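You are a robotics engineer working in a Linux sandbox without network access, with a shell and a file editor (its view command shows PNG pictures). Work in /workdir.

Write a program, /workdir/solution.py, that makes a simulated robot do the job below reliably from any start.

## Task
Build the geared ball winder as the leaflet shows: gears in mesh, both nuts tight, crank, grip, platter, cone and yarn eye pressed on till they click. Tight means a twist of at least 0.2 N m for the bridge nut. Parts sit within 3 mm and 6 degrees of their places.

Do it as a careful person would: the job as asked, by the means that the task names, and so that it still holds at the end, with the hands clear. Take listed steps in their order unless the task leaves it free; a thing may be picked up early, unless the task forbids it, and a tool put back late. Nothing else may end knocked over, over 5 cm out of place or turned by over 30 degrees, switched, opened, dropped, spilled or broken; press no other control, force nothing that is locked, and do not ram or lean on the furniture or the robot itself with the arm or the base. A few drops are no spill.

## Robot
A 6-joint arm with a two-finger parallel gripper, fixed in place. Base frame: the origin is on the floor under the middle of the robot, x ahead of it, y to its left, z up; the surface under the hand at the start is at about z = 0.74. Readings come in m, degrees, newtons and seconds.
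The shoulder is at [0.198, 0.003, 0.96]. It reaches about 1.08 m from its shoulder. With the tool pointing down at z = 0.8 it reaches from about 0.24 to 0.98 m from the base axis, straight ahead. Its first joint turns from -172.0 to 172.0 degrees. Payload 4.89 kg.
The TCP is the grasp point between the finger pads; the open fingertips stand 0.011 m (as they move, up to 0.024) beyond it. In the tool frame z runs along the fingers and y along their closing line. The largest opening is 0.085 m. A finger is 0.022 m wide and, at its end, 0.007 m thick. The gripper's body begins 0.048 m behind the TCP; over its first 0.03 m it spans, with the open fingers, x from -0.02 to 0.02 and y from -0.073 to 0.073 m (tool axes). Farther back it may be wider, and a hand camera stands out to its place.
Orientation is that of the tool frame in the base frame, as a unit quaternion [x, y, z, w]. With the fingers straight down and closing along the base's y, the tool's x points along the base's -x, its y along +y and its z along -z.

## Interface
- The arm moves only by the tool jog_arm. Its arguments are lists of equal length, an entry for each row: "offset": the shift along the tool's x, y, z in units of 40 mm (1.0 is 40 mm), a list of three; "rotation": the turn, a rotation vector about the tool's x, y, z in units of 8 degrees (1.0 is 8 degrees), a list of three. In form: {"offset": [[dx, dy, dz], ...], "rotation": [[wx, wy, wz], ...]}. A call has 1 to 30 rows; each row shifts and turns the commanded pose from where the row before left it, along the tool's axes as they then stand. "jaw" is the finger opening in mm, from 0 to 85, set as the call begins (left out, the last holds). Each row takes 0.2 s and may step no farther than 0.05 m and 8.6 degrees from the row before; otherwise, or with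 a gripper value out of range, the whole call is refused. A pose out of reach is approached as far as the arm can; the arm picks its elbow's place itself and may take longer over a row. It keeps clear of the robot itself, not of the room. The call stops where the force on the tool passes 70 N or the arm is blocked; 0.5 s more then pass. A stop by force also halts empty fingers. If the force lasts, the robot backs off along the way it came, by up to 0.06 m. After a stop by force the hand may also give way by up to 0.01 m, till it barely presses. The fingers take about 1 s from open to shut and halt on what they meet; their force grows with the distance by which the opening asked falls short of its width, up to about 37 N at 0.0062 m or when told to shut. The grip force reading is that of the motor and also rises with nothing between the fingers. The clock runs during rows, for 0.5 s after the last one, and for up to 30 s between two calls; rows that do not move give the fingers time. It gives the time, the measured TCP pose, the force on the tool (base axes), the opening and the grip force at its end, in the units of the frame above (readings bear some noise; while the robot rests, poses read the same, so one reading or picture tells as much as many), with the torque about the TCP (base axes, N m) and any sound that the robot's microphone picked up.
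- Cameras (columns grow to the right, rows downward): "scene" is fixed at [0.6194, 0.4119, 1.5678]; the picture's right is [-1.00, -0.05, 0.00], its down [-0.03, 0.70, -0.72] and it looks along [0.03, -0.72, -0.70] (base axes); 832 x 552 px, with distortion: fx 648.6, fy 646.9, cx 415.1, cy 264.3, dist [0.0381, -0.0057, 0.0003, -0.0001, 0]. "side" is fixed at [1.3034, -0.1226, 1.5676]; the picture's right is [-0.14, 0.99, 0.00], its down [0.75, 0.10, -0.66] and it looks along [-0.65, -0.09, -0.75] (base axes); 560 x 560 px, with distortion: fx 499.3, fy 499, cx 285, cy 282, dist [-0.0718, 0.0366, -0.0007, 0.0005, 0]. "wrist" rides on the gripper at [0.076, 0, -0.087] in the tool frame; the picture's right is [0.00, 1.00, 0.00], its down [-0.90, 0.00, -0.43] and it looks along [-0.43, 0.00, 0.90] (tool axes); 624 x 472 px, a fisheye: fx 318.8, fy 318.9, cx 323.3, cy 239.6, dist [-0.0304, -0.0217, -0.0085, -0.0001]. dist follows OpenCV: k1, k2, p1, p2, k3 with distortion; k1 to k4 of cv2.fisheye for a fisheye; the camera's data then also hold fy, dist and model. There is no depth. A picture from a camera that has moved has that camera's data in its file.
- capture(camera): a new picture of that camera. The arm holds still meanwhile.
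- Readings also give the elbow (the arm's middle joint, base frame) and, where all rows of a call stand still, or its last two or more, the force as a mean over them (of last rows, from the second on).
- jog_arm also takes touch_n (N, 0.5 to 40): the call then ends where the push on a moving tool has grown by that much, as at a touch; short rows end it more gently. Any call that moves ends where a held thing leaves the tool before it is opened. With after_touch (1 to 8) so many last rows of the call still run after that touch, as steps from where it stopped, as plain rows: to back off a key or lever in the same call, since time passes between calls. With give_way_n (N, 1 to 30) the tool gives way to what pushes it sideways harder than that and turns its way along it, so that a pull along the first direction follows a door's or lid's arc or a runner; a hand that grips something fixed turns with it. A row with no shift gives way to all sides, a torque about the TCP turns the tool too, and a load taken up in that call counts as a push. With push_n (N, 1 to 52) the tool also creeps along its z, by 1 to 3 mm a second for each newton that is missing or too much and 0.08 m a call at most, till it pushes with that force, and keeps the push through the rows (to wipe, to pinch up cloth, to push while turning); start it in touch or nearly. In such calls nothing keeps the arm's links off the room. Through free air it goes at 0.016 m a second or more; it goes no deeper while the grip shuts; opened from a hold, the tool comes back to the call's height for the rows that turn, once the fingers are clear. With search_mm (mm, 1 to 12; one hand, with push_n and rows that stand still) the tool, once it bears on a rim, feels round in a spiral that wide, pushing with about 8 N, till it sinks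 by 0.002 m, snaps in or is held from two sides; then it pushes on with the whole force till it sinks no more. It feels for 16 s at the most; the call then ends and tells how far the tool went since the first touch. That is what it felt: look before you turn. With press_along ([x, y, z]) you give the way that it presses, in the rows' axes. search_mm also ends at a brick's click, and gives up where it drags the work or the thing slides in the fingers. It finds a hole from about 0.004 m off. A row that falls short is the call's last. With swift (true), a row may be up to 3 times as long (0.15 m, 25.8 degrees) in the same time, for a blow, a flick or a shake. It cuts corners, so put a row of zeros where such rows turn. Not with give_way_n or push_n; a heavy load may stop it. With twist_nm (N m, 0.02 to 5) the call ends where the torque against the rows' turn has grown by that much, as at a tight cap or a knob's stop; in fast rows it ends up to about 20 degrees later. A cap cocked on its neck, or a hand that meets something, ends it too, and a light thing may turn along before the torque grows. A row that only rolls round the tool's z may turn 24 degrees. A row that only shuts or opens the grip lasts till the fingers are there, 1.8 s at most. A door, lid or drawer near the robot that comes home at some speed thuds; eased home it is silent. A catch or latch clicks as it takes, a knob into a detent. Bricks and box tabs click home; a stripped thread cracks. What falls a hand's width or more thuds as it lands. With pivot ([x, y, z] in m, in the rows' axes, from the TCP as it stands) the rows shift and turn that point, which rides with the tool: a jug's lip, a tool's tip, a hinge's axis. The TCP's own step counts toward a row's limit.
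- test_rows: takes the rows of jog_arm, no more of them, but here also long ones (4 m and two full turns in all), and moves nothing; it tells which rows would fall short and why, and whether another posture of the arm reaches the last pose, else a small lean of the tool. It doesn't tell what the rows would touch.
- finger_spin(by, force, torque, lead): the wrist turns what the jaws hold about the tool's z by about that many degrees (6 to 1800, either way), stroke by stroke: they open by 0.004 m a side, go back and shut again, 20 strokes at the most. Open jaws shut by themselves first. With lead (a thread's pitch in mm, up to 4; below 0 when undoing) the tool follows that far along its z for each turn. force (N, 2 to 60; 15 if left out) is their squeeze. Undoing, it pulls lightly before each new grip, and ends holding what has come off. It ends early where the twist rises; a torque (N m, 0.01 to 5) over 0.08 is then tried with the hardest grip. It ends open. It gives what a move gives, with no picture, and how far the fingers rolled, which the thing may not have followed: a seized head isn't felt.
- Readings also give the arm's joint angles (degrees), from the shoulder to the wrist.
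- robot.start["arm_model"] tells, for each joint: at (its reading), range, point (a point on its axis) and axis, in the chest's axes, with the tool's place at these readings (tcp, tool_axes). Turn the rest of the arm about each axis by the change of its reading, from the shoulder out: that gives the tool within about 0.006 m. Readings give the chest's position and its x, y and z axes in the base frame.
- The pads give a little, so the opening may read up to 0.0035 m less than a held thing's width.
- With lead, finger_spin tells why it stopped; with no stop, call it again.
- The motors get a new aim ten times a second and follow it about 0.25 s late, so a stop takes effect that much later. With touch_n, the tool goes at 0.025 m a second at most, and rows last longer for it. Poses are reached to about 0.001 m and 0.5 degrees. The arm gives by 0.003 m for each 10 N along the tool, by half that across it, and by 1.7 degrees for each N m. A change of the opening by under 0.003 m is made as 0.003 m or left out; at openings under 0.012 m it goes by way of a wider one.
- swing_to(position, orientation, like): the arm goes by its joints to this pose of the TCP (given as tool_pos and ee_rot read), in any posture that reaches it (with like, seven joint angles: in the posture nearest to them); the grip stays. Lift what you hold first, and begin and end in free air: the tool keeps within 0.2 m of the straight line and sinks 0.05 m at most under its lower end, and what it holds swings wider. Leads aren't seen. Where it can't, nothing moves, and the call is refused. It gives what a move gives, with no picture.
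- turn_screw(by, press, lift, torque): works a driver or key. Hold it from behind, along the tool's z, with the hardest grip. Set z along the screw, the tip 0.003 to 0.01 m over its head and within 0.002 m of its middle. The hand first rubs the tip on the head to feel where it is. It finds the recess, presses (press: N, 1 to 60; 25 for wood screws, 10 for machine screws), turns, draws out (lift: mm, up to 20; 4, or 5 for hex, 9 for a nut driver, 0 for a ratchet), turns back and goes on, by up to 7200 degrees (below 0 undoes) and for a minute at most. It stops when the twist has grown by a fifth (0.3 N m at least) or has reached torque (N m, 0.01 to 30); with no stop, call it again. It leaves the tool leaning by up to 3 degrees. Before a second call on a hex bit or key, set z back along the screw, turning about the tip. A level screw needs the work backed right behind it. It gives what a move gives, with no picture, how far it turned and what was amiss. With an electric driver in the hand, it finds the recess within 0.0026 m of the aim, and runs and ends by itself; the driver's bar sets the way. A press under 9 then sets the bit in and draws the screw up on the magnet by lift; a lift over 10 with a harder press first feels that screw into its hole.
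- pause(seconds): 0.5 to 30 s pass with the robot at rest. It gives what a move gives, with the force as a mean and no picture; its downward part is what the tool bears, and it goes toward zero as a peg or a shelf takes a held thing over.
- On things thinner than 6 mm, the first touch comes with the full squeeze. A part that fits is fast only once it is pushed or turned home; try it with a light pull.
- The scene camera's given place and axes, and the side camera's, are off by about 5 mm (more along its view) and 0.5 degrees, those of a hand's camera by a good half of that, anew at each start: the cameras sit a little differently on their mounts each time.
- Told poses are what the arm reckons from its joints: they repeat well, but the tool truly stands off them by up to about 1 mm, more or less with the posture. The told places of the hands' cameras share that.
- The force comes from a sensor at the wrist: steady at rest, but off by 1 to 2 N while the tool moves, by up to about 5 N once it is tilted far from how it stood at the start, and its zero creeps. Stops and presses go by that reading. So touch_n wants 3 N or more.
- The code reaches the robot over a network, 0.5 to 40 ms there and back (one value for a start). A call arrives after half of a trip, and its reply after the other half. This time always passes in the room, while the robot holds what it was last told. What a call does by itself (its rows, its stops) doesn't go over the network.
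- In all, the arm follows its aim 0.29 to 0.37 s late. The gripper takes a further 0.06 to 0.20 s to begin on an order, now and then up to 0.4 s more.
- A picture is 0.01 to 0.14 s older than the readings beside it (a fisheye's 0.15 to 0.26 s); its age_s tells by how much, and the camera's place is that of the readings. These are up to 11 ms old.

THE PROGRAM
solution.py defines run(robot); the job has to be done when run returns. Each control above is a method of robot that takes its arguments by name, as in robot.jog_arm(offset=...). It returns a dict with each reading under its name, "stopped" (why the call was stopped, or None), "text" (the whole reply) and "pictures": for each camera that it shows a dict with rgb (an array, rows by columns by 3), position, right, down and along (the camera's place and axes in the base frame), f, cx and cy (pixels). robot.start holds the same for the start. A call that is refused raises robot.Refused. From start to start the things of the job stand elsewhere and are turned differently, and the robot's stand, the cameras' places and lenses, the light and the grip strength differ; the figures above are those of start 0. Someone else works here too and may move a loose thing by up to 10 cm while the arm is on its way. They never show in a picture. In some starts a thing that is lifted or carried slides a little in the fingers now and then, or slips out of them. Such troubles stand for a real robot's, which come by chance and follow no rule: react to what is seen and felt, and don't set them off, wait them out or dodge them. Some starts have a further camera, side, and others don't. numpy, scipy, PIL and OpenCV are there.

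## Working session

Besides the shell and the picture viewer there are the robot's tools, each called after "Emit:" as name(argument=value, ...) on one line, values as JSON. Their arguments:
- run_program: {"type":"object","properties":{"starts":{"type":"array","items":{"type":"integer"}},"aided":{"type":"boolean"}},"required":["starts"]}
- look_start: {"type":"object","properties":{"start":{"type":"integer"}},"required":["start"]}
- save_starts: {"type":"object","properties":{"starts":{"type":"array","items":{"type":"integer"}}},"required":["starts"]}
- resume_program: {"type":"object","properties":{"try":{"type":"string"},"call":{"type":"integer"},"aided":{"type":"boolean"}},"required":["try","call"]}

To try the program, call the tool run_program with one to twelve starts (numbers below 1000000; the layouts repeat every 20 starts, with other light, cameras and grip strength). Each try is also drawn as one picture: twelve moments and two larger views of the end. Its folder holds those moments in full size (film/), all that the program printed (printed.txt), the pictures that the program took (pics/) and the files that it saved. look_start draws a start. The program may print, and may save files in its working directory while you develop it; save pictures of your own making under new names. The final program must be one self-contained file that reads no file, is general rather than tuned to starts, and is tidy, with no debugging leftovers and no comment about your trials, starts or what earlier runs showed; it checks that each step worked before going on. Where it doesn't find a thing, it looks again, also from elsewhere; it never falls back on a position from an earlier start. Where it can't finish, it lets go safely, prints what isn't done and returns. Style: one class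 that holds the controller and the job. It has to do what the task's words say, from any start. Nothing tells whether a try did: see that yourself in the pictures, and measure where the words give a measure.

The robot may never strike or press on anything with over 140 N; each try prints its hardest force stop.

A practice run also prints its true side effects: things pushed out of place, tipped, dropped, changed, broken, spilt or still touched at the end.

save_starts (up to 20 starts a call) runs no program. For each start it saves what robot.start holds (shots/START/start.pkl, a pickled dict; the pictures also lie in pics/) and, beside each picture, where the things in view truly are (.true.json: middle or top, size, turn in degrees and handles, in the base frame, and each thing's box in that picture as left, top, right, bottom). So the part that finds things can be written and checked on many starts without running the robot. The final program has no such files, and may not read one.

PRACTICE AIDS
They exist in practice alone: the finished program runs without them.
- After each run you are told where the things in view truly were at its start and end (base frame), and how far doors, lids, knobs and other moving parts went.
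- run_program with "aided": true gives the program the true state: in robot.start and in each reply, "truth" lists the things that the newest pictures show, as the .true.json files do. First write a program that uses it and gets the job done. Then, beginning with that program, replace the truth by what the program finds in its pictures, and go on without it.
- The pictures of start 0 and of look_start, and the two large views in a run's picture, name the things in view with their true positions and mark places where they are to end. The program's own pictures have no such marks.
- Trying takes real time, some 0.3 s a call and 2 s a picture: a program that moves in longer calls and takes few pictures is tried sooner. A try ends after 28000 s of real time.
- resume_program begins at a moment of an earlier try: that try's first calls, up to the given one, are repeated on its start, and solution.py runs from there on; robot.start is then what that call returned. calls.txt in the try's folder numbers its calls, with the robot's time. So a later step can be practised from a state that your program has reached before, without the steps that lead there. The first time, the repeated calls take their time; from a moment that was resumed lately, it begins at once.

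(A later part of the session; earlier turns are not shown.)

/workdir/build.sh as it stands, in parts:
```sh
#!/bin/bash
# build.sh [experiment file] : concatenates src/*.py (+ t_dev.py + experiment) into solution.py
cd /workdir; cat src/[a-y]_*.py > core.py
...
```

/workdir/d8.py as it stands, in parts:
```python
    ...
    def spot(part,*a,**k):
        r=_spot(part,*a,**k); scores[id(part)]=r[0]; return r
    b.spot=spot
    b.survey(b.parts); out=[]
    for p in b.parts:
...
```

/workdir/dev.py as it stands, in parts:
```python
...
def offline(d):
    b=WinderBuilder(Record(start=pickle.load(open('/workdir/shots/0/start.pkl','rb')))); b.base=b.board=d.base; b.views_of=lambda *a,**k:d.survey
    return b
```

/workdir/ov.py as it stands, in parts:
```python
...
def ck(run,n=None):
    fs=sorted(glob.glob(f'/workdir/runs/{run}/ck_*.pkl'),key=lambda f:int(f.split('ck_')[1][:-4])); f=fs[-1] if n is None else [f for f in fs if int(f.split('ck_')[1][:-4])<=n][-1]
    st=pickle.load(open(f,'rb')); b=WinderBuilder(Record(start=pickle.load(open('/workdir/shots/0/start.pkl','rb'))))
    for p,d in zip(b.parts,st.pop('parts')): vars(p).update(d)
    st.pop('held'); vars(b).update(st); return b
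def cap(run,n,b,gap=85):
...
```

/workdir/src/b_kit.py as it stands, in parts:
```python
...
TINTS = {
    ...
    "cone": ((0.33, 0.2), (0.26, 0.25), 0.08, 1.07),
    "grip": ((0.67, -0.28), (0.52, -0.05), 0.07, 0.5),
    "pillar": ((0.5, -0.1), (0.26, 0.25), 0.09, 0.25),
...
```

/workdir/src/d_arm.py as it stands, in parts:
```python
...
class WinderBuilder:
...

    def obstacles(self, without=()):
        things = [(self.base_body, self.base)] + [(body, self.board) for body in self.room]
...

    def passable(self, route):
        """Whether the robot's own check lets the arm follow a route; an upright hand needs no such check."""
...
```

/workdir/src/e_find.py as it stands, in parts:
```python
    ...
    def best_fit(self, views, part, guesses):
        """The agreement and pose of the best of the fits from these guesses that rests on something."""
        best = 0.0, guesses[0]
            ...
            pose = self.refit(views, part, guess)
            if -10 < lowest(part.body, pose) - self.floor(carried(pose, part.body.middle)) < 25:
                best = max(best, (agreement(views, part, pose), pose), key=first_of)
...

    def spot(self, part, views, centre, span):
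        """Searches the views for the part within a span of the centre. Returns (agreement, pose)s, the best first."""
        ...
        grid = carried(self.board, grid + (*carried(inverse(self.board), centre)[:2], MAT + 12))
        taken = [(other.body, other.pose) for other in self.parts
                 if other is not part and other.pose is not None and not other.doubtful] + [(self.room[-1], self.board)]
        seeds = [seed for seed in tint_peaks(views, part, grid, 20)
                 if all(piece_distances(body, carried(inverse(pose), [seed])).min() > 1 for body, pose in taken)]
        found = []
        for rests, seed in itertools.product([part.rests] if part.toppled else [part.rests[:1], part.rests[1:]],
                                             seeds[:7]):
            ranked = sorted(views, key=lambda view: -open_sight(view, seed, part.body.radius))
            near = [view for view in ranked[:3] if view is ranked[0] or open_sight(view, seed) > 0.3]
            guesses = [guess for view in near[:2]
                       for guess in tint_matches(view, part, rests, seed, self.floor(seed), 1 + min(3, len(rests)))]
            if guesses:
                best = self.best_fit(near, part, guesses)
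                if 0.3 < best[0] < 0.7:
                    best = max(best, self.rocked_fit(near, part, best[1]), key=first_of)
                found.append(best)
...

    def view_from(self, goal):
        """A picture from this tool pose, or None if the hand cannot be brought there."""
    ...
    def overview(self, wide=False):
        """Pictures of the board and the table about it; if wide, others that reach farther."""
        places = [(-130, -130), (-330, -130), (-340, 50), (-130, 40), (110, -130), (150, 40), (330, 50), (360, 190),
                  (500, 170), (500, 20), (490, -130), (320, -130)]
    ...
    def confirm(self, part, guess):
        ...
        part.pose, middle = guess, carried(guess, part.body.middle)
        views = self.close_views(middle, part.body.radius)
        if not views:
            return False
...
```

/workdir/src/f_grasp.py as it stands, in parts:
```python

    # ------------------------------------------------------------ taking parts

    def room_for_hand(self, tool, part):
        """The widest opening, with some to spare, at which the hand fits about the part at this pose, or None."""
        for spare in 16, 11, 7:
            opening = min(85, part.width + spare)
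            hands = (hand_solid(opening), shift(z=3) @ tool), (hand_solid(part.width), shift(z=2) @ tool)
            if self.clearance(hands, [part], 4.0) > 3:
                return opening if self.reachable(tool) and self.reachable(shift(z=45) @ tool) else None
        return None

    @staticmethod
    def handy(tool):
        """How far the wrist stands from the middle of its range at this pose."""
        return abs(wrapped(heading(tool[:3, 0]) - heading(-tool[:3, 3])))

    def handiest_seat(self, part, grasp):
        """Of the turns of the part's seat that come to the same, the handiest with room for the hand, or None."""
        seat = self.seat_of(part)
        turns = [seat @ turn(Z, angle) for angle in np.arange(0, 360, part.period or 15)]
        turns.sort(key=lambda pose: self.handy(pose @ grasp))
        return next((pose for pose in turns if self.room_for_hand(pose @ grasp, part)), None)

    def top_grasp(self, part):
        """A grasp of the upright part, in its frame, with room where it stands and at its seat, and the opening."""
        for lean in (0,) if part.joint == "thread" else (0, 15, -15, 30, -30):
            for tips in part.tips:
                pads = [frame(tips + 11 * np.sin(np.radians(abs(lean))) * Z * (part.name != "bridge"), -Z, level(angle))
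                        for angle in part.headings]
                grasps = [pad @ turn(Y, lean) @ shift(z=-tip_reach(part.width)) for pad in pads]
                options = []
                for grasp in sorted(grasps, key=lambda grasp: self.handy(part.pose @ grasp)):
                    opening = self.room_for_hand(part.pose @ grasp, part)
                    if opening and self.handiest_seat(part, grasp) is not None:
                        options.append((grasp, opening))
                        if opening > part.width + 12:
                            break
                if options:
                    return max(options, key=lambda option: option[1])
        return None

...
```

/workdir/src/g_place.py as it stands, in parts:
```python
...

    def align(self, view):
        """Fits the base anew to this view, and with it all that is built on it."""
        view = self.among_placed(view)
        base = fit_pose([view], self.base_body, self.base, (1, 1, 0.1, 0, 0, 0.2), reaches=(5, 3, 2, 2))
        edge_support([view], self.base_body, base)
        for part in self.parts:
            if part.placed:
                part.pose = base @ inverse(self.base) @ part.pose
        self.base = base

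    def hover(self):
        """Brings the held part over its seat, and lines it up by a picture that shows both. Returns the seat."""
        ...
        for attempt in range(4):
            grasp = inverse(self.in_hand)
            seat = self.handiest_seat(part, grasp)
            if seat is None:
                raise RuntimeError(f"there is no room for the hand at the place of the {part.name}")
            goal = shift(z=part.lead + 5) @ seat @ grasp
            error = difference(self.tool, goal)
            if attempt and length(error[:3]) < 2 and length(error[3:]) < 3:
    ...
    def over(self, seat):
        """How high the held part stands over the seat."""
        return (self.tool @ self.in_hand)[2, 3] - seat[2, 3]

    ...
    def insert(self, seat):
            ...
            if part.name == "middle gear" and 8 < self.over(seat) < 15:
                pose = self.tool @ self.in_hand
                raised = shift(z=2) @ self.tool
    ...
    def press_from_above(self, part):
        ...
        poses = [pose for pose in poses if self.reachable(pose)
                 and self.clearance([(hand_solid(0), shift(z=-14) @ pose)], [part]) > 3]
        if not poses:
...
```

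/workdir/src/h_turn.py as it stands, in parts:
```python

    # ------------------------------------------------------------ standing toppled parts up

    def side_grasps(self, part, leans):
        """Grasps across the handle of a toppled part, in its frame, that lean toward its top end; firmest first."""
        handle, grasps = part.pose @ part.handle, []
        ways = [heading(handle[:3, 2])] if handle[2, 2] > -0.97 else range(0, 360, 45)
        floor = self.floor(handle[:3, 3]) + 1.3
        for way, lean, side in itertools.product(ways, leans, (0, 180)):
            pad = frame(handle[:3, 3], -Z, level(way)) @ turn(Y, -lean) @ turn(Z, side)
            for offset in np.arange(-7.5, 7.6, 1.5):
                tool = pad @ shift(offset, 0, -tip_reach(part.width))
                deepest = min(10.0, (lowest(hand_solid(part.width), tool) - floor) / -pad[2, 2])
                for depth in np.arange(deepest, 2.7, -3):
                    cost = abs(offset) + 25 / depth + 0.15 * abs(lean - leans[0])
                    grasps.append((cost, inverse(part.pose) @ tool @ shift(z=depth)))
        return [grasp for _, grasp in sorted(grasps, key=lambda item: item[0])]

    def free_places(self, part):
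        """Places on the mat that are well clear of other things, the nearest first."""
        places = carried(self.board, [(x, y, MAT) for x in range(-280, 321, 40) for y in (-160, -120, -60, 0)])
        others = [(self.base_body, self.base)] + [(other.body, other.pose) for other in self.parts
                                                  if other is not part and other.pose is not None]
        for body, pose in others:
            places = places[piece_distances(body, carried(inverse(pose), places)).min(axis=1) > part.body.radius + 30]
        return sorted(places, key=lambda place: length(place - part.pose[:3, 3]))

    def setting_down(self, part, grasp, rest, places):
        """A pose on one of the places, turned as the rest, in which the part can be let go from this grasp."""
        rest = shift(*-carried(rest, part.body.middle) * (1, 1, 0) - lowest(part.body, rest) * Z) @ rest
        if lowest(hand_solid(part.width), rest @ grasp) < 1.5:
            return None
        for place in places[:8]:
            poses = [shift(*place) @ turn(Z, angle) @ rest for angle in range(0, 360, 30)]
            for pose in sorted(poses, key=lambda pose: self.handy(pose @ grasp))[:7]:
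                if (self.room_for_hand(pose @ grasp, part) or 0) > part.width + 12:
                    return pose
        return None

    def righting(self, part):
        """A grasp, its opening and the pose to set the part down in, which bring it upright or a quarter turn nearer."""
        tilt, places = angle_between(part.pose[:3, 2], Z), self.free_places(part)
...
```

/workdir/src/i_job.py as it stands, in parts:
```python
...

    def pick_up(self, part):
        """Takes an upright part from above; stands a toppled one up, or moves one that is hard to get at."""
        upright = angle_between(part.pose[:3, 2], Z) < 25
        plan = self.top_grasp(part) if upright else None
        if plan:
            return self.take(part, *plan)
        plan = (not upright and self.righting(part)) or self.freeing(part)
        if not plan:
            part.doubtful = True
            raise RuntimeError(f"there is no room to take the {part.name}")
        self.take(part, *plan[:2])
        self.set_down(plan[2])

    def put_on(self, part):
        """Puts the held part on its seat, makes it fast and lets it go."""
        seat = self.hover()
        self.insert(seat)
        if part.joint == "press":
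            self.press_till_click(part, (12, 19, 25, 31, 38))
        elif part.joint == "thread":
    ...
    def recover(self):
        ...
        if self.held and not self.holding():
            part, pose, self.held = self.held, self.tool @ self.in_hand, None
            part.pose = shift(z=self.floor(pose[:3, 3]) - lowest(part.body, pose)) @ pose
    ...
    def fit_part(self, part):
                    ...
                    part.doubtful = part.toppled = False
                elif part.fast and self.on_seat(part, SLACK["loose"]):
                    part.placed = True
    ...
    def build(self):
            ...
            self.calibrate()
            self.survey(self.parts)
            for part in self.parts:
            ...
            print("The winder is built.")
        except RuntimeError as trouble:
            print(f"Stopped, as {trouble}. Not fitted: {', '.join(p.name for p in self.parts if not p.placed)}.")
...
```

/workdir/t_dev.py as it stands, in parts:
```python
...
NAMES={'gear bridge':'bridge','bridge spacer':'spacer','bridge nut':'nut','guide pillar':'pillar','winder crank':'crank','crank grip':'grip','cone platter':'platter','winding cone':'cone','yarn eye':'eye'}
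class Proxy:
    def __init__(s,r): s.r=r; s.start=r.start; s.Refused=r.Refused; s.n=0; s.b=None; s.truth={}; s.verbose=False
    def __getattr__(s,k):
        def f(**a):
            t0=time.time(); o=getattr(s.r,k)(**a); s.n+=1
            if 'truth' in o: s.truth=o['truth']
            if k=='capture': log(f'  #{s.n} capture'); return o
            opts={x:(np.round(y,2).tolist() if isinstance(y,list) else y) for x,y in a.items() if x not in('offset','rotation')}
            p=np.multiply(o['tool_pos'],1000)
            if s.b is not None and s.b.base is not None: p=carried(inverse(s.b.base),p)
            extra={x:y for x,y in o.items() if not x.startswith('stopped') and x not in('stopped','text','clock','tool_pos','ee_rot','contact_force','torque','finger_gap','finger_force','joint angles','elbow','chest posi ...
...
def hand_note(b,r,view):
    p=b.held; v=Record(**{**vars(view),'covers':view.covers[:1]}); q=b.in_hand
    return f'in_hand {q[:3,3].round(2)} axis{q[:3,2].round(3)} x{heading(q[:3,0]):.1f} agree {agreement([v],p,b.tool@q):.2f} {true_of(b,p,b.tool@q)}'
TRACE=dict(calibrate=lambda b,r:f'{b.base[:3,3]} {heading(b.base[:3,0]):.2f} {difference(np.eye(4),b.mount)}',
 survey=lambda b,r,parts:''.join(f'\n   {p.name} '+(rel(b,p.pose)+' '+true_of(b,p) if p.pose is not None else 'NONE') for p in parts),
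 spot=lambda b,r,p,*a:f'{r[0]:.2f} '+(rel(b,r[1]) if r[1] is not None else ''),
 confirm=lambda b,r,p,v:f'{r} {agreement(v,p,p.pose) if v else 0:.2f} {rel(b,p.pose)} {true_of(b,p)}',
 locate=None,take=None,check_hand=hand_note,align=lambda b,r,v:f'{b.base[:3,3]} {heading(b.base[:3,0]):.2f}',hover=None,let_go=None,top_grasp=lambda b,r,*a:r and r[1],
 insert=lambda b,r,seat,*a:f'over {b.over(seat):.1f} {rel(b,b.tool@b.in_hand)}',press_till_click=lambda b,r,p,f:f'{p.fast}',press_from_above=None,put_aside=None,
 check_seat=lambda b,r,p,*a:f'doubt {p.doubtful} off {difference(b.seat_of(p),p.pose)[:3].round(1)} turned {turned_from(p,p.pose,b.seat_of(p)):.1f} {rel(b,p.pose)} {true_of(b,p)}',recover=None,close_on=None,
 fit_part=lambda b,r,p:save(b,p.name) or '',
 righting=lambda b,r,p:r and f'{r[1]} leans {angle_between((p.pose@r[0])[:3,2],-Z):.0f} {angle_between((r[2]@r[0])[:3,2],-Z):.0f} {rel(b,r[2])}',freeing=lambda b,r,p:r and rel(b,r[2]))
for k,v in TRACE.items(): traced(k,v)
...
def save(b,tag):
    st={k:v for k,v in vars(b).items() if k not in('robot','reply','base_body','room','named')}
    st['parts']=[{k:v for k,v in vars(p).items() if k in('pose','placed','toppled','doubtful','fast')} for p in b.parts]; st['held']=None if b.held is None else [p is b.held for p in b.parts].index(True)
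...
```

```bash
cd /workdir && cat > ed.py <<'E'
def sub(f,a,b):
    s=open(f).read(); assert s.count(a)==1,(f,a,s.count(a)); open(f,'w').write(s.replace(a,b))
def between(f,a,b,new):
    s=open(f).read(); i=s.index(a); j=s.index(b,i) if b else len(s); open(f,'w').write(s[:i]+new+s[j:])
E
python3 - <<'E'
exec(open('/workdir/ed.py').read())
f='src/e_find.py'
sub(f,'''that rests on something."""''','''that keeps about their height."""''')
sub(f,'''            if -10 < lowest(part.body, pose) - self.floor(carried(pose, part.body.middle)) < 25:''','''            if -10 < (carried(pose, part.body.middle) - carried(guess, part.body.middle))[2] < 16:''')
sub(f,'''        taken = [(other.body, other.pose) for other in self.parts
                 if other is not part and other.pose is not None and not other.doubtful] + [(self.room[-1], self.board)]
''','''        taken = [(self.room[-1], self.board)] + [(other.body, other.pose) for other in self.others(part)
                                                 if other.name == part.name or not other.doubtful]
''')
sub(f,'''        views = self.close_views(middle, part.body.radius)
''','''        views = [self.among_placed(view) for view in self.close_views(middle, part.body.radius)]
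''')
f='src/d_arm.py'
between(f,'    def obstacles(self','    def passable','''    def others(self, part):
        """The other parts whose poses are known."""
        return [other for other in self.parts if other is not part and other.pose is not None]

    def clearance(self, movers, without=None, far=15.0):
        """The least distance from the movers, given as (body, pose), to all else that is known."""
        things = [(self.base_body, self.base)] + [(body, self.board) for body in self.room]
        things += [(part.body, part.pose) for part in self.others(self.held) if part is not without]
        for thing, mover in itertools.product(things, movers):
            far = distance_between(*mover, *thing, far)
        return far

''')
open('src/f_grasp.py','w').write('''
    # ------------------------------------------------------------ taking parts

    def room_for_hand(self, part, pose, grasp):
        """The widest opening, with some to spare, at which the hand fits about the part at this pose, or 0."""
        tool = pose @ grasp.tool
        for spare in 16, 11, 7:
            opening = min(85, grasp.width + spare)
            hands = (hand_solid(opening), shift(z=3) @ tool), (hand_solid(grasp.width), shift(z=2) @ tool)
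            if self.clearance(hands, part, 4.0) > 3:
                return opening if self.reachable(tool) and self.reachable(tool @ shift(z=-45)) else 0
        return 0

    def opening_for(self, part, grasp):
        """The opening with which to try this grasp on the part where it lies; 0 if one like it has just failed."""
        steps = [difference(part.pose @ grasp.tool, tool) for tool in self.in_vain]
        if any(length(step[:3]) < 8 and length(step[3:]) < 14 for step in steps):
            return 0
        return self.room_for_hand(part, part.pose, grasp)

    @staticmethod
    def handy(tool):
        """How far the wrist stands from the middle of its range at this pose."""
        return abs(wrapped(heading(tool[:3, 0]) - heading(-tool[:3, 3])))

    def handiest_seat(self, part, grasp):
        """Of the turns of the part's seat that come to the same, the handiest with room for the hand, or None."""
        seat = self.seat_of(part)
        turns = [seat @ turn(Z, angle) for angle in np.arange(0, 360, part.period or 15)]
        turns.sort(key=lambda pose: self.handy(pose @ grasp.tool))
        return next((pose for pose in turns if self.room_for_hand(part, pose, grasp)), None)

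    def top_grasp(self, part):
        """A grasp of the upright part with room where it stands and at its seat, and its opening; or None."""
        for lean, tips in itertools.product((0,) if part.joint == "thread" else (0, 15, -15, 30, -30), part.tips):
            tips = tips + 11 * np.sin(np.radians(abs(lean))) * Z * (part.name != "bridge")
            grasps = [Record(tool=frame(tips, -Z, level(angle)) @ turn(Y, lean) @ shift(z=-tip_reach(part.width)),
                             width=part.width) for angle in part.headings]
            options = []
            for grasp in sorted(grasps, key=lambda grasp: self.handy(part.pose @ grasp.tool)):
                opening = self.opening_for(part, grasp)
                if opening and self.handiest_seat(part, grasp) is not None:
                    options.append((grasp, opening))
                    if opening > part.width + 12:
                        break
            if options:
                return max(options, key=itemgetter(1))
        return None

    def close_on(self, part, grasp, opening):
        """Checks that the part is still there, and closes the fingers on it."""
        back = shift(z=-38)
        part.doubtful = True
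        self.in_vain.append(part.pose @ grasp.tool)
        self.travel(part.pose @ grasp.tool @ back, jaw=opening)
        view = self.among_placed(self.look())
        lean = 1.5 * (angle_between(part.pose[:3, 2], Z) > 1)
        pose = fit_pose([view], part.body, part.pose, (2, 2, 0.3, lean, lean, 4), reaches=(8, 6, 4, 3, 2, 2))
        if edge_support([view], part.body, pose) < SEEN - 0.1 or length(difference(part.pose, pose)[:3]) > 8:
            raise RuntimeError(f"the {part.name} is not where it was")
        part.pose = pose
        goal = pose @ grasp.tool
        self.move(goal @ back)
        if self.move(goal, 4, touch_n=7) and length(difference(self.tool, goal)[:3]) > 2.5:
            self.move(goal @ back)
            raise RuntimeError(f"the fingers met something on their way to the {part.name}")
        self.wait(7, jaw=0)
        if not grasp.width - 5 < self.gap < grasp.width + 4:
            self.set_jaw(opening)
            self.move(goal @ back)
            raise RuntimeError(f"the {part.name} was not caught well")
        in_hand = inverse(self.tool) @ pose
        in_hand[1, 3] = inverse(grasp.tool)[1, 3]
        self.held, self.grasp = part, Record(tool=inverse(in_hand), width=grasp.width)

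    def take(self, part, grasp, opening):
        """Picks the part up and lifts it clear."""
        self.close_on(part, grasp, opening)
        start = self.aim
        lifts = [shift(z=height) @ start for height in (20, 30, 45, 60)]
        lift = next((up for up in lifts if self.clearance(self.movers(up)[1:], far=6.0) > 5), lifts[-1])
        if self.move(lift, 5, touch_n=8) and self.holding():
            self.move(start, 5, touch_n=8)
            self.let_go()
            raise RuntimeError(f"the {part.name} does not come away")
        self.in_vain.clear()
        self.check_hand(self.look())

    def holding(self):
        return self.held is not None and self.gap > self.grasp.width - 6

    def check_grip(self):
        if not self.holding():
            raise RuntimeError(f"the {self.held.name} slipped out of the fingers")

    def check_hand(self, view):
        """Renews how the held part sits in the fingers, and raises if it has left them."""
        self.check_grip()
        body, pads = self.held.body, self.tool @ shift(z=tip_reach(self.gap) - 8)
        pose = fit_pose([view], body, self.held_pose(), (1, 0.3, 0.3, 0.5, 1, 2), pads)
        self.grasp.tool = inverse(pose) @ self.tool
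        view.covers.append((body, pose))

    def let_go(self):
        part = self.held
        part.pose, self.held = self.held_pose(), None
        self.set_jaw(self.room_for_hand(part, part.pose, self.grasp) or self.grasp.width + 7)
        self.move(self.aim @ shift(z=-40), 10)
''')
f='src/g_place.py'
between(f,'    def align(self','    def hover','''    def align(self, view):
        """Fits the base anew to this view; if it is not there, looks for it from above and raises."""
        view = self.among_placed(view)
        base = fit_pose([view], self.base_body, self.base, (1, 1, 0.1, 0, 0, 0.2), reaches=(5, 3, 2, 2))
        if edge_support([view], self.base_body, base) < SEEN - 0.15:
            self.sight_base()
            raise RuntimeError("the winder's base was not where it had been")
        self.move_base(base)

''')
sub(f,'''            grasp = inverse(self.in_hand)
            seat = self.handiest_seat(part, grasp)
''','''            seat = self.handiest_seat(part, self.grasp)
''')
sub(f,'seat @ grasp\n','seat @ self.grasp.tool\n')
sub(f,'return (self.tool @ self.in_hand)[2, 3]','return self.held_pose()[2, 3]')
sub(f,'pose = self.tool @ self.in_hand','pose = self.held_pose()')
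sub(f,'pose)], [part]) > 3','pose)], part) > 3')
open('src/h_turn.py','w').write('''
    # ------------------------------------------------------------ standing toppled parts up

    def clutter(self, tool, width):
        """The share of the hand's lower end that no close view shows to be free, with bare mat or table behind it."""
        points = carried(tool, hand_solid(min(85, width + 11)).points)
        points = points[points[:, 2] < self.floor(tool[:3, 3]) + 50]
        shown, free = np.zeros((2, len(points)), bool)
        for view in self.close_ups if len(points) else ():
            pixels = project(view, points)
            inside = in_picture(view, pixels)
            shown |= inside
            free |= inside & (likeness(sample(view.tints, pixels[None])[0], TINTS["mat or table"]) > 0.1)
        return np.sum(shown & ~free) / (len(points) + 10)

    def side_grasps(self, part, leans):
        """Grasps across the handles of a part that lean toward its top end, each with a cost; the cheapest first."""
        into, grasps = inverse(part.pose), []
        for (handle, width), lean in itertools.product(part.handles, leans):
            handle = part.pose @ handle
            floor = self.floor(handle[:3, 3]) + 1.3
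            ways = [0] if abs(handle[2, 2]) < 0.97 else range(0, 360, 30)
            for way, offset in itertools.product(ways, np.arange(-7.5, 7.6, 1.5)):
                way += heading(handle[:3, 2] if len(ways) == 1 else handle[:3, 0])
                middle = frame(handle[:3, 3], -Z, level(way)) @ turn(Y, -lean) @ shift(offset)
                deepest = min(10.0, (middle[2, 3] - 11 * abs(middle[2, 0]) - floor) / -middle[2, 2])
                for depth in np.arange(deepest, 1.5, -2.5):
                    met, centre, hold = pinch(part.body, into @ middle @ shift(z=depth))
                    if width - 4 < met < width + 0.8 and hold > 2.4:
                        for side in 0, 180:
                            tool = middle @ shift(0, centre, depth - tip_reach(met)) @ turn(Z, side)
                            cost = 40 / min(hold, 8) + 0.3 * abs(offset) + 0.15 * abs(lean - leans[0])
                            cost += 6 * max(0, -tool[2, 0]) + 40 * self.clutter(tool, round(met))
                            grasps.append(Record(tool=into @ tool, width=round(met), cost=cost))
        return sorted((grasp for grasp in grasps if distance_between(
            hand_solid(grasp.width + 4), grasp.tool, part.body, np.eye(4), 1.0) > 0), key=lambda grasp: grasp.cost)

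    def free_places(self, part):
        """Places on the mat that are well clear of other things, the nearest first."""
        places = carried(self.board, [(x, y, MAT) for x in range(-280, 321, 40) for y in (-160, -120, -60, 0)])
        for body, pose in [(self.base_body, self.base)] + [(other.body, other.pose) for other in self.others(part)]:
            places = places[piece_distances(body, carried(inverse(pose), places)).min(axis=1) > part.body.radius + 30]
        return sorted(places, key=lambda place: length(place - part.pose[:3, 3]))

    def setting_down(self, part, grasp, rest, places):
        """A pose on one of the places, turned as the rest, in which the part can be let go from this grasp."""
        rest = shift(*-carried(rest, part.body.middle) * (1, 1, 0) - lowest(part.body, rest) * Z) @ rest
        for place in places[:8]:
            poses = [shift(*place) @ turn(Z, angle) @ rest for angle in range(0, 360, 30)]
            for pose in sorted(poses, key=lambda pose: self.handy(pose @ grasp.tool))[:7]:
                if self.room_for_hand(part, pose, grasp) > grasp.width + 12:
                    return pose
        return None

    def first_plan(self, part, options, places):
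        """The first of these (grasp, rest)s that can be carried out, as a grasp, its opening and a pose to end in."""
        for grasp, rest in options:
            if lowest(hand_solid(grasp.width), rest @ grasp.tool) > lowest(part.body, rest) + 1.25:
                opening = self.opening_for(part, grasp)
                goal = self.setting_down(part, grasp, rest, places) if opening else None
                if goal is not None:
                    return grasp, opening, goal
        return None

    def righting(self, part):
        """A plan that brings a toppled part upright, or so nearly that it drops upright; a quarter turn if overturned."""
        tilt, options = angle_between(part.pose[:3, 2], Z), []
        for grasp in self.side_grasps(part, (45, 50, 40, 55, 35, 60, 30, 20)):
            tool = part.pose @ grasp.tool
            axis = grasp.tool[:3, 1] * np.sign(tool[:3, 1] @ np.cross(tool[:3, 2], Z))
            for share in 0, 0.2, 0.4, 0.55, 0.66:
                rest = turn(axis, share * part.tipping) if tilt < 135 else part.pose @ turn(axis, 90 + 30 * share - tilt)
                options.append((grasp.cost + 15 * share, grasp, rest))
        return self.first_plan(part, [option[1:] for option in sorted(options, key=first_of)], self.free_places(part))

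    def freeing(self, part):
        """A plan that lays a part down as it is, away from where it is hard to get at."""
        places = [place for place in self.free_places(part) if length(place - part.pose[:3, 3]) > 60]
        grasps = self.side_grasps(part, (0, 15, -15, 30, -30, 45, -45))
        return self.first_plan(part, [(grasp, part.pose) for grasp in grasps], places)

    def set_down(self, goal):
        """Sets the held part down on the mat in the given pose."""
        self.travel(shift(z=12) @ goal @ self.grasp.tool)
        self.check_hand(self.look())
        self.move(shift(z=6) @ goal @ self.grasp.tool)
        self.move(shift(z=-9) @ self.aim, 1.5, touch_n=3)
        self.let_go()

    def put_aside(self):
        """Sets the held part down on a free place of the mat as it is, or else on whatever is under it."""
        part = self.held
        part.pose = self.held_pose()
        goal = self.setting_down(part, self.grasp, part.pose, self.free_places(part))
        if goal is not None:
            self.set_down(goal)
        else:
            self.move(shift(z=self.board[2, 3] + TABLE - lowest(part.body, part.pose)) @ self.aim, 5, touch_n=4)
            self.let_go()
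''')
f='src/i_job.py'
between(f,'    def pick_up','    def put_on','''    def pick_up(self, part):
        """Takes an upright part from above; stands a toppled one up, or moves one that is hard to get at."""
        upright = angle_between(part.pose[:3, 2], Z) < 25
        plan = self.top_grasp(part) if upright else None
        if plan:
            self.take(part, *plan)
            return
        if not upright and self.on_board(carried(part.pose, part.body.middle)):
            plan = self.righting(part)
        plan = plan or self.freeing(part) or (not upright and self.righting(part))
        if not plan:
            part.doubtful = True
            self.in_vain.clear()
            raise RuntimeError(f"there is no room to take the {part.name}")
        self.take(part, *plan[:2])
        if part.tipping > 12 or self.handiest_seat(part, self.grasp) is None:
            self.set_down(plan[2])

''')
sub(f,'self.held, self.tool @ self.in_hand, None','self.held, self.held_pose(), None')
sub(f,'''                elif part.fast and self.on_seat(part, SLACK["loose"]):''','''                elif part.fast and self.on_seat(part, SLACK["loose" if part.joint == "loose" else "press"] + 0.5):''')
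sub(f,'self.survey(self.parts)','self.survey()')
sub(f,'except RuntimeError as trouble','except (RuntimeError, LookupError) as trouble')
f='t_dev.py'
sub(f,"q=b.in_hand\n","q=inverse(b.grasp.tool)\n")
sub(f,"agree {agreement([v],p,b.tool@q):.2f}","sup {_es([v],p.body,b.tool@q):.2f}")
sub(f,"survey=lambda b,r,parts:","survey=lambda b,r:")
sub(f,"for p in parts),","for p in b.parts),")
sub(f,"spot=lambda b,r,p,*a:f'{r[0]:.2f} '+(rel(b,r[1]) if r[1] is not None else ''),","spot=lambda b,r,p,*a:' '.join(f'{x[0]:.2f}' for x in r[:4])+' '+(rel(b,r[0][1]) if r else ''),")
sub(f,"confirm=lambda b,r,p,v:f'{r} {agreement(v,p,p.pose) if v else 0:.2f}","confirm=lambda b,r,p,g:f'{r} {agreement(b.close_ups,p,p.pose) if r else 0:.2f}")
sub(f,"b.tool@b.in_hand","b.held_pose()")
sub(f,"(p.pose@r[0])","(p.pose@r[0].tool)")
sub(f,"(r[2]@r[0])[:3,2],-Z):.0f}","(r[2]@r[0].tool)[:3,2],-Z):.0f} cost {r[0].cost:.1f}")
sub(f,"freeing=lambda b,r,p:r and rel(b,r[2])","freeing=lambda b,r,p:r and f'w{r[0].width} o{r[1]} lean {angle_between((p.pose@r[0].tool)[:3,2],-Z):.0f} cost {r[0].cost:.1f} {rel(b,r[2])}'")
sub(f,"'room','named')}","'room','named','close_ups')}")
sub(f,"if 'truth' in o: s.truth=o['truth']","if 'truth' in o: s.truth=o['truth']\n            if k=='test_rows':\n                s.n-=TESTS_UNCOUNTED\n                if 'would fall short' in o: log('  test:',o['would fall short'][:90])\n                return o")
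sub(f,"class Proxy:","TESTS_UNCOUNTED=0\nclass Proxy:")
sub('x4.py','b.survey(b.parts)','b.survey()')
sub('d8.py','b.survey(b.parts)','b.survey()')
sub('d8.py','scores[id(part)]=r[0]','scores[id(part)]=r[0][0] if r else 0')
sub('dev.py',"b=WinderBuilder(Record(start=pickle.load(open('/workdir/shots/0/start.pkl','rb')))); b.base=b.board=d.base;","b=WinderBuilder(Record(start=pickle.load(open('/workdir/shots/0/start.pkl','rb')),test_rows=lambda **k:{})); b.base=b.board=d.base;")
sub('ov.py',"'rb'))))\n    for p,d","'rb')),test_rows=lambda **k:{}))\n    for p,d")
sub('ov.py',"st.pop('held');","st.pop('held'); st.pop('in_hand',0);")
E
cat runs/019_start3/calls.txt | head -5
cat > d5.py <<'E'
exec(open('/workdir/ov.py').read())
b=ck('017_start1',40)
for p in b.parts: p.pose=None
seen=set()
for p in b.parts:
  if p.name in seen or (sys.argv[1:] and p.name.split()[0] not in sys.argv[1:]): continue
  seen.add(p.name)
  for rest in p.rests[1:]:
    pose=turn(Z,30)@rest; p.pose=b.base@shift(280,-120,MAT-lowest(p.body,pose))@pose
    t=time.time(); r=b.righting(p); out=None
    if r:
        g=r[0]; out=f'w{g.width} o{r[1]} cost {g.cost:.1f} leans {angle_between((p.pose@g.tool)[:3,2],-Z):.0f} {angle_between((r[2]@g.tool)[:3,2],-Z):.0f} cam {(p.pose@g.tool)[2,0]:.1f} end tilt {angle_between(r[2][:3,2],Z):.0f} hold {pinch(p.body,g.tool@shift(z=tip_reach(g.width)))[2]:.1f}'
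    print(p.name,f'tip {p.tipping:.0f} lies',round(angle_between(rest[:3,2],Z)),f'{time.time()-t:.1f}s',out,flush=True)
  p.pose=None
E
./build.sh x4.py; export OMP_NUM_THREADS=1; (python3 d5.py > v/o1.txt 2>&1 & python3 d8.py 3 5 19 25 36 58 1 4 8 > v/o2.txt 2>&1; wait); cat v/o1.txt v/o2.txt
```

```text
1 0.5 s test_rows
2 0.6 s test_rows
3 0.7 s test_rows
4 0.8 s test_rows
5 1.0 s test_rows
Traceback (most recent call last):
  File "/workdir/d5.py", line 2, in <module>
    b=ck('017_start1',40)
  File "<string>", line 4, in ck
IndexError: list index out of range
1 21s 
3 30s cone BAD e184 dt13 0.46
4 20s nut BAD e0 dt8 0.72
5 45s small gear 0.53; crank 0.57; grip BAD e6 dt-31 0.73
8 19s bridge BAD e5 dt5 0.78
19 25s small gear 0.57; grip BAD e159 dt-88 0.48
25 28s grip BAD e33 dt5 0.49
36 42s small gear 0.51; nut 0.53; crank BAD e149 dt173 0.58
58 26s small gear 0.56; nut 0.56
```

```bash
cd /workdir && sed -i "s/ck('017_start1',40)/ck('017_start1',80)/" d5.py && ls runs/017_start1 | head -30 | tr '\n' ' '; export OMP_NUM_THREADS=1; (python3 d5.py > v/o1.txt 2>&1 & python3 d9.py grip 5 19 25 > v/o2.txt 2>&1; wait); cat v/o1.txt v/o2.txt
```

```text
calls.txt ck_100.pkl ck_118.pkl ck_136.pkl ck_154.pkl ck_172.pkl ck_194.pkl ck_216.pkl ck_238.pkl ck_259.pkl ck_308.pkl ck_358.pkl ck_402.pkl ck_459.pkl ck_58.pkl ck_82.pkl film film.png log.txt pics printed.txt solution.py large gear tip 69 lies 149 0.1s None
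large gear tip 69 lies 180 0.8s None
small gear tip 48 lies 121 0.2s w22 o38 cost 13.2 leans 40 71 cam -0.6 end tilt 10 hold 5.9
small gear tip 48 lies 180 0.9s None
middle gear tip 77 lies 90 0.5s w53 o69 cost 5.0 leans 45 30 cam 0.7 end tilt 15 hold 9.7
spacer tip 51 lies 90 0.3s w18 o34 cost 7.3 leans 50 30 cam 0.8 end tilt 10 hold 7.1
bridge tip 87 lies 90 0.2s None
nut tip 41 lies 90 0.6s w27 o43 cost 5.9 leans 45 45 cam 0.7 end tilt 0 hold 8.2
nut tip 41 lies 180 0.6s w27 o43 cost 10.8 leans 60 30 cam 0.9 end tilt 90 hold 6.3
platter tip 75 lies 180 0.3s None
crank tip 49 lies 180 4.4s w30 o46 cost 5.0 leans 45 45 cam 0.7 end tilt 90 hold 10.8
crank tip 49 lies 107 0.1s None
crank tip 49 lies 136 0.1s None
crank tip 49 lies 136 0.1s None
crank tip 49 lies 107 0.1s None
cone tip 28 lies 86 1.7s w46 o62 cost 5.0 leans 45 41 cam 0.7 end tilt 0 hold 10.5
cone tip 28 lies 169 4.6s w46 o62 cost 5.0 leans 45 34 cam 0.7 end tilt 112 hold 11.0
cone tip 28 lies 88 1.5s w46 o62 cost 5.0 leans 45 43 cam 0.7 end tilt 0 hold 10.5
cone tip 28 lies 95 1.4s w46 o62 cost 5.0 leans 45 50 cam 0.7 end tilt 0 hold 10.1
cone tip 28 lies 102 1.5s w46 o62 cost 5.8 leans 50 52 cam 0.8 end tilt 0 hold 9.9
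cone tip 28 lies 105 1.6s w46 o62 cost 6.5 leans 55 50 cam 0.8 end tilt 0 hold 10.1
cone tip 28 lies 102 1.5s w46 o62 cost 5.8 leans 50 52 cam 0.8 end tilt 0 hold 9.9
cone tip 28 lies 95 2.1s w46 o62 cost 5.0 leans 45 50 cam 0.7 end tilt 0 hold 10.1
cone tip 28 lies 88 2.4s w46 o62 cost 5.0 leans 45 43 cam 0.7 end tilt 0 hold 10.5
grip tip 27 lies 83 0.9s w26 o42 cost 5.0 leans 45 38 cam 0.7 end tilt 0 hold 10.2
grip tip 27 lies 180 6.4s w26 o42 cost 6.9 leans 55 35 cam 0.8 end tilt 90 hold 7.5
pillar tip 8 lies 90 0.2s w12 o28 cost 10.8 leans 45 45 cam 0.7 end tilt 0 hold 4.5
eye tip 28 lies 88 0.4s w18 o34 cost 8.7 leans 60 28 cam 0.9 end tilt 0 hold 7.1
eye tip 28 lies 98 0.5s w18 o34 cost 6.6 leans 45 42 cam 0.7 end tilt 11 hold 6.5
eye tip 28 lies 111 0.5s w19 o35 cost 7.8 leans 45 48 cam 0.7 end tilt 18 hold 5.4
eye tip 28 lies 98 0.5s w18 o34 cost 6.6 leans 45 42 cam 0.7 end tilt 11 hold 6.5
5 [249. 142. -15.] 103 [(0.81, 0.67)] [270, 316, 384, 4, 374, 418, 374, 110, 390, 170, 86, 64, 133, 58, 353, 451, 220, 358, 148, 412, 205, 276, 42, 141, 220, 225, 726, 120, 341, 386]
19 [454.  10. -13.] 104 [(0.78, 0.68)] [371, 484, 131, 556, 158, 240, 199, 206, 695, 820, 838, 868, 292, 77, 905, 109, 676, 90, 6, 908, 924, 43, 119, 834, 871, 139, 284, 755, 67, 196]
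25 [247. 145. -15.] 103 [(0.56, 0.58)] [57, 78, 434, 425, 3, 387, 374, 182, 175, 576, 276, 160, 41, 109, 393, 217, 392, 697, 263, 324, 383, 208, 721, 696, 697, 342, 449, 686, 239, 259]
```

View /workdir/v/a.png

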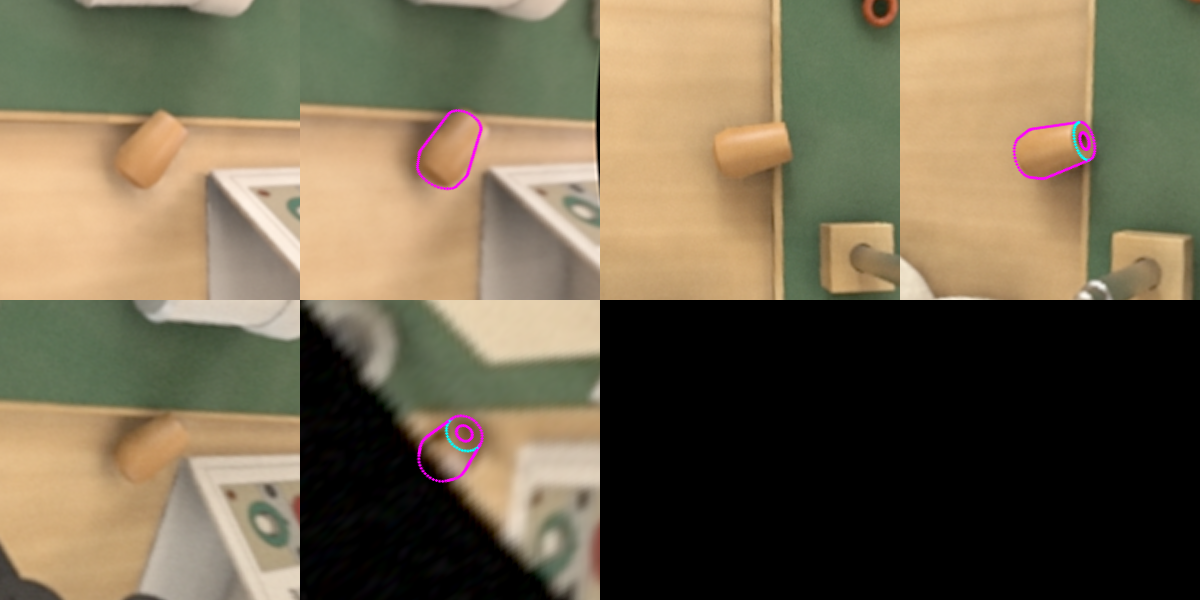

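```bash
cd /workdir && cat > d12.py <<'E'
exec(open('/workdir/dev.py').read())
T=pickle.load(open('v/true_fits.pkl','rb'))
for o in T:
    if o['name']=='grip': px=np.vstack(o['px']); print(o['n'],np.percentile(px[:,:3],[20,50,80],axis=0).T.ravel())
opts=[((0.67,-0.28),(0.52,-0.05),0.07,0.5),((0.72,-0.35),(0.6,-0.17),0.05,0.45),((0.72,-0.35),(0.62,-0.2),0.06,0.45),((0.75,-0.38),(0.64,-0.22),0.06,0.45)]
for n,d in all_sets([5,19,25,36,3,8,10,0]):
    b=offline(d); p=b.named['grip']; t=[t for t in d.truth if t.name=='grip'][0]
    steps=[np.arange(-e,e+1,3.0) for e in (640,320)]
    g=np.dstack([*np.meshgrid(*steps),np.zeros((len(steps[1]),len(steps[0])))]); g=carried(b.board,g+(0,-10,MAT+12)); out=[]
    o=[o for o in T if o['n']==n and o['name']=='grip'][0]; px=np.vstack(o['px'])
    for tint in opts:
        p.tint=tint; e=[length((s-t.centre)[:2]) for s in tint_peaks(d.survey,p,g,30)]
        out.append(f'{[i for i,x in enumerate(e) if x<15]}/{len(e)} share {likeness(px[:,:3],tint).mean():.2f}')
    print(n,*out,sep=' | ')
E
python3 d12.py
```

```text
0 [ 0.57  0.6   0.63 -0.21 -0.16 -0.11  0.17  0.42  0.53]
1 [ 0.54  0.57  0.61 -0.2  -0.16 -0.1   0.42  0.58  0.7 ]
2 [ 0.59  0.61  0.63 -0.21 -0.18 -0.15  0.33  0.46  0.54]
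3 [ 0.57  0.62  0.64 -0.24 -0.19 -0.08  0.5   0.56  0.62]
4 [ 0.58  0.64  0.68 -0.29 -0.21 -0.15  0.03  0.42  0.66]
5 [ 0.58  0.6   0.64 -0.24 -0.2  -0.12  0.35  0.47  0.62]
6 [ 0.56  0.6   0.65 -0.26 -0.19 -0.13  0.23  0.51  0.68]
8 [ 0.55  0.59  0.63 -0.2  -0.15 -0.08  0.52  0.58  0.67]
10 [ 0.54  0.57  0.61 -0.19 -0.13 -0.08  0.39  0.51  0.69]
11 [ 0.52  0.56  0.6  -0.24 -0.16 -0.08  0.39  0.61  0.75]
14 [ 0.55  0.59  0.63 -0.21 -0.16 -0.12  0.38  0.55  0.68]
17 [ 0.55  0.59  0.62 -0.21 -0.15 -0.09  0.29  0.52  0.6 ]
19 [ 0.57  0.6   0.64 -0.25 -0.21 -0.15  0.22  0.47  0.67]
25 [ 0.59  0.61  0.63 -0.24 -0.2  -0.15  0.34  0.53  0.62]
29 [ 0.55  0.59  0.63 -0.22 -0.16 -0.1   0.27  0.48  0.6 ]
36 [ 0.55  0.58  0.62 -0.21 -0.18 -0.11  0.45  0.59  0.71]
47 [ 0.54  0.56  0.59 -0.19 -0.15 -0.09  0.37  0.52  0.58]
51 [ 0.56  0.59  0.63 -0.22 -0.17 -0.12  0.31  0.55  0.66]
58 [ 0.55  0.6   0.66 -0.26 -0.19 -0.12  0.14  0.51  0.72]
0 | [0]/30 share 0.80 | [0]/7 share 0.61 | [0]/5 share 0.54 | [0]/5 share 0.43
3 | [3]/30 share 0.86 | [0]/16 share 0.68 | [0]/9 share 0.64 | [0]/3 share 0.57
5 | [3]/30 share 0.93 | [0]/1 share 0.76 | [0]/1 share 0.69 | [0]/1 share 0.59
8 | [0]/30 share 0.88 | [0]/20 share 0.58 | [0]/11 share 0.50 | [0]/4 share 0.39
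10 | [0]/30 share 0.80 | [0]/5 share 0.46 | [0]/4 share 0.38 | [0]/4 share 0.26
19 | [18]/30 share 0.83 | [0]/9 share 0.70 | [0]/3 share 0.67 | [0]/2 share 0.59
25 | [4]/30 share 0.92 | [0]/2 share 0.81 | [0]/2 share 0.74 | [0]/1 share 0.62
36 | [0]/30 share 0.85 | [0]/4 share 0.63 | [0]/1 share 0.57 | [0]/1 share 0.45
```

```bash
cd /workdir && python3 - <<'E'
exec(open('/workdir/ed.py').read())
sub('src/b_kit.py','((0.67, -0.28), (0.52, -0.05), 0.07, 0.5)','((0.7, -0.32), (0.6, -0.17), 0.055, 0.5)')
between('src/e_find.py','        found = []\n','    def view_from','''        found = []
        for rests in [part.rests] if part.toppled else [part.rests[:1], part.rests[1:]]:
            for seed in seeds[:7]:
                found += self.spot_at(part, views, seed, rests)
                if found and found[-1][0] > 0.75:
                    break
            if any(score > SEEN for score, _ in found):
                break
        return sorted(found, key=first_of, reverse=True)

''')
sub('src/e_find.py','    def spot(self','''    def spot_at(self, part, views, seed, rests):
        """A list of the part's best (agreement, pose) about the seed, lying in one of these ways; it may be empty."""
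        ranked = sorted(views, key=lambda view: -open_sight(view, seed, part.body.radius))
        near = [view for view in ranked[:3] if view is ranked[0] or open_sight(view, seed) > 0.3]
        guesses = [guess for view in near[:2]
                   for guess in tint_matches(view, part, rests, seed, self.floor(seed), 1 + min(3, len(rests)))]
        if not guesses:
            return []
        best = self.best_fit(near, part, guesses)
        if 0.3 < best[0] < 0.75:
            best = max(best, self.rocked_fit(near, part, best[1]), key=first_of)
        return [best]

    def spot(self''')
E
./build.sh x4.py; cat > d13.py <<'E'
exec(open('/workdir/dev.py').read())
name=sys.argv[1]; ims=[]
for n,d in all_sets([int(a) for a in sys.argv[2:]]):
    b=offline(d); p=b.named[name]; t=[t for t in d.truth if t.name==name][0]
    steps=[np.arange(-e,e+1,3.0) for e in (640,330)]
    g=np.dstack([*np.meshgrid(*steps),np.zeros((len(steps[1]),len(steps[0])))]); g=carried(b.board,g+(0,0,MAT+12))
    seed=min(tint_peaks(d.survey,p,g,20),key=lambda s:length(s-t.centre))
    ranked=sorted(d.survey,key=lambda v:-open_sight(v,seed,p.body.radius)); near=[v for v in ranked[:3] if v is ranked[0] or open_sight(v,seed)>.3]
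    print([float(open_sight(v,seed,p.body.radius).round(2)) for v in ranked[:4]],len(near))
    for v in near[:2]:
        for gs in tint_matches(v,p,p.rests,seed,b.floor(seed),4):
            r=b.best_fit(near,p,[gs]); print(round(r[0],2),round(edge_support(near,p.body,r[1]),2)); ims.append(crop(v,t.centre,75,300,[(p.body,gs)]))
        v2=Record(**{**vars(v),'rgb':np.dstack([likeness(v.tints,p.tint)*255]*3).astype(np.float32)}); ims.append(crop(v2,t.centre,75,300))
cv2.imwrite('v/a.png',grid(ims,5))
E
python3 d13.py cone 3
```

```text
[0.0, 0.0, 0.0, 0.0] 1
0.0 0.3
0.0 0.27
0.21 0.32
0.12 0.22
```

View /workdir/v/a.png

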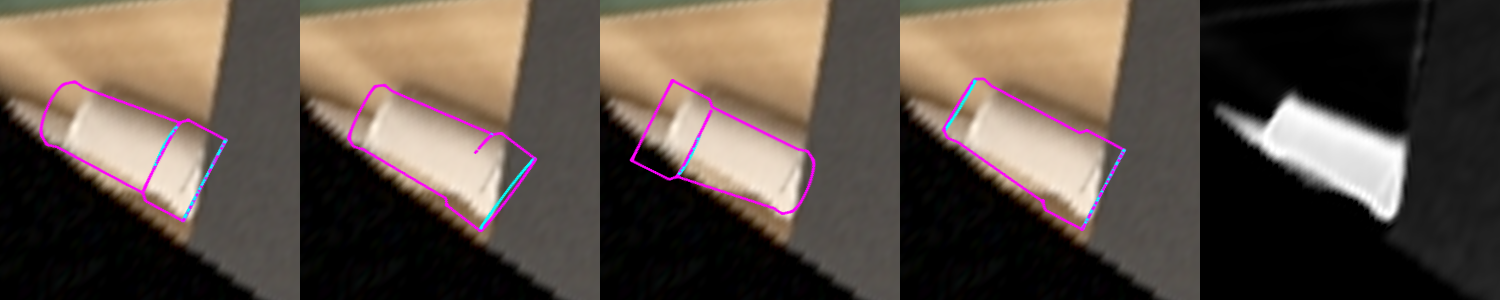

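```bash
cd /workdir && python3 - <<'E'
exec(open('/workdir/ed.py').read())
sub('src/e_find.py','key=lambda view: -open_sight(view, seed, part.body.radius))','key=lambda view: -open_sight(view, seed, part.body.radius) - open_sight(view, seed) / 2)')
sub('src/e_find.py','(360, 190)','(370, 215)')
E
./build.sh x4.py; export OMP_NUM_THREADS=1; (python3 d8.py 3 5 19 > v/o1.txt 2>&1 & python3 d8.py 25 36 10 > v/o2.txt 2>&1; wait); cat v/o1.txt v/o2.txt
```

```text
3 28s 
5 27s small gear 0.53; crank 0.57; grip BAD e5 dt-20 0.83
19 29s small gear 0.57; grip BAD e4 dt-20 0.75
10 26s 
25 34s grip BAD e6 dt-23 0.60
36 29s small gear 0.51; nut 0.53; crank 0.58
```

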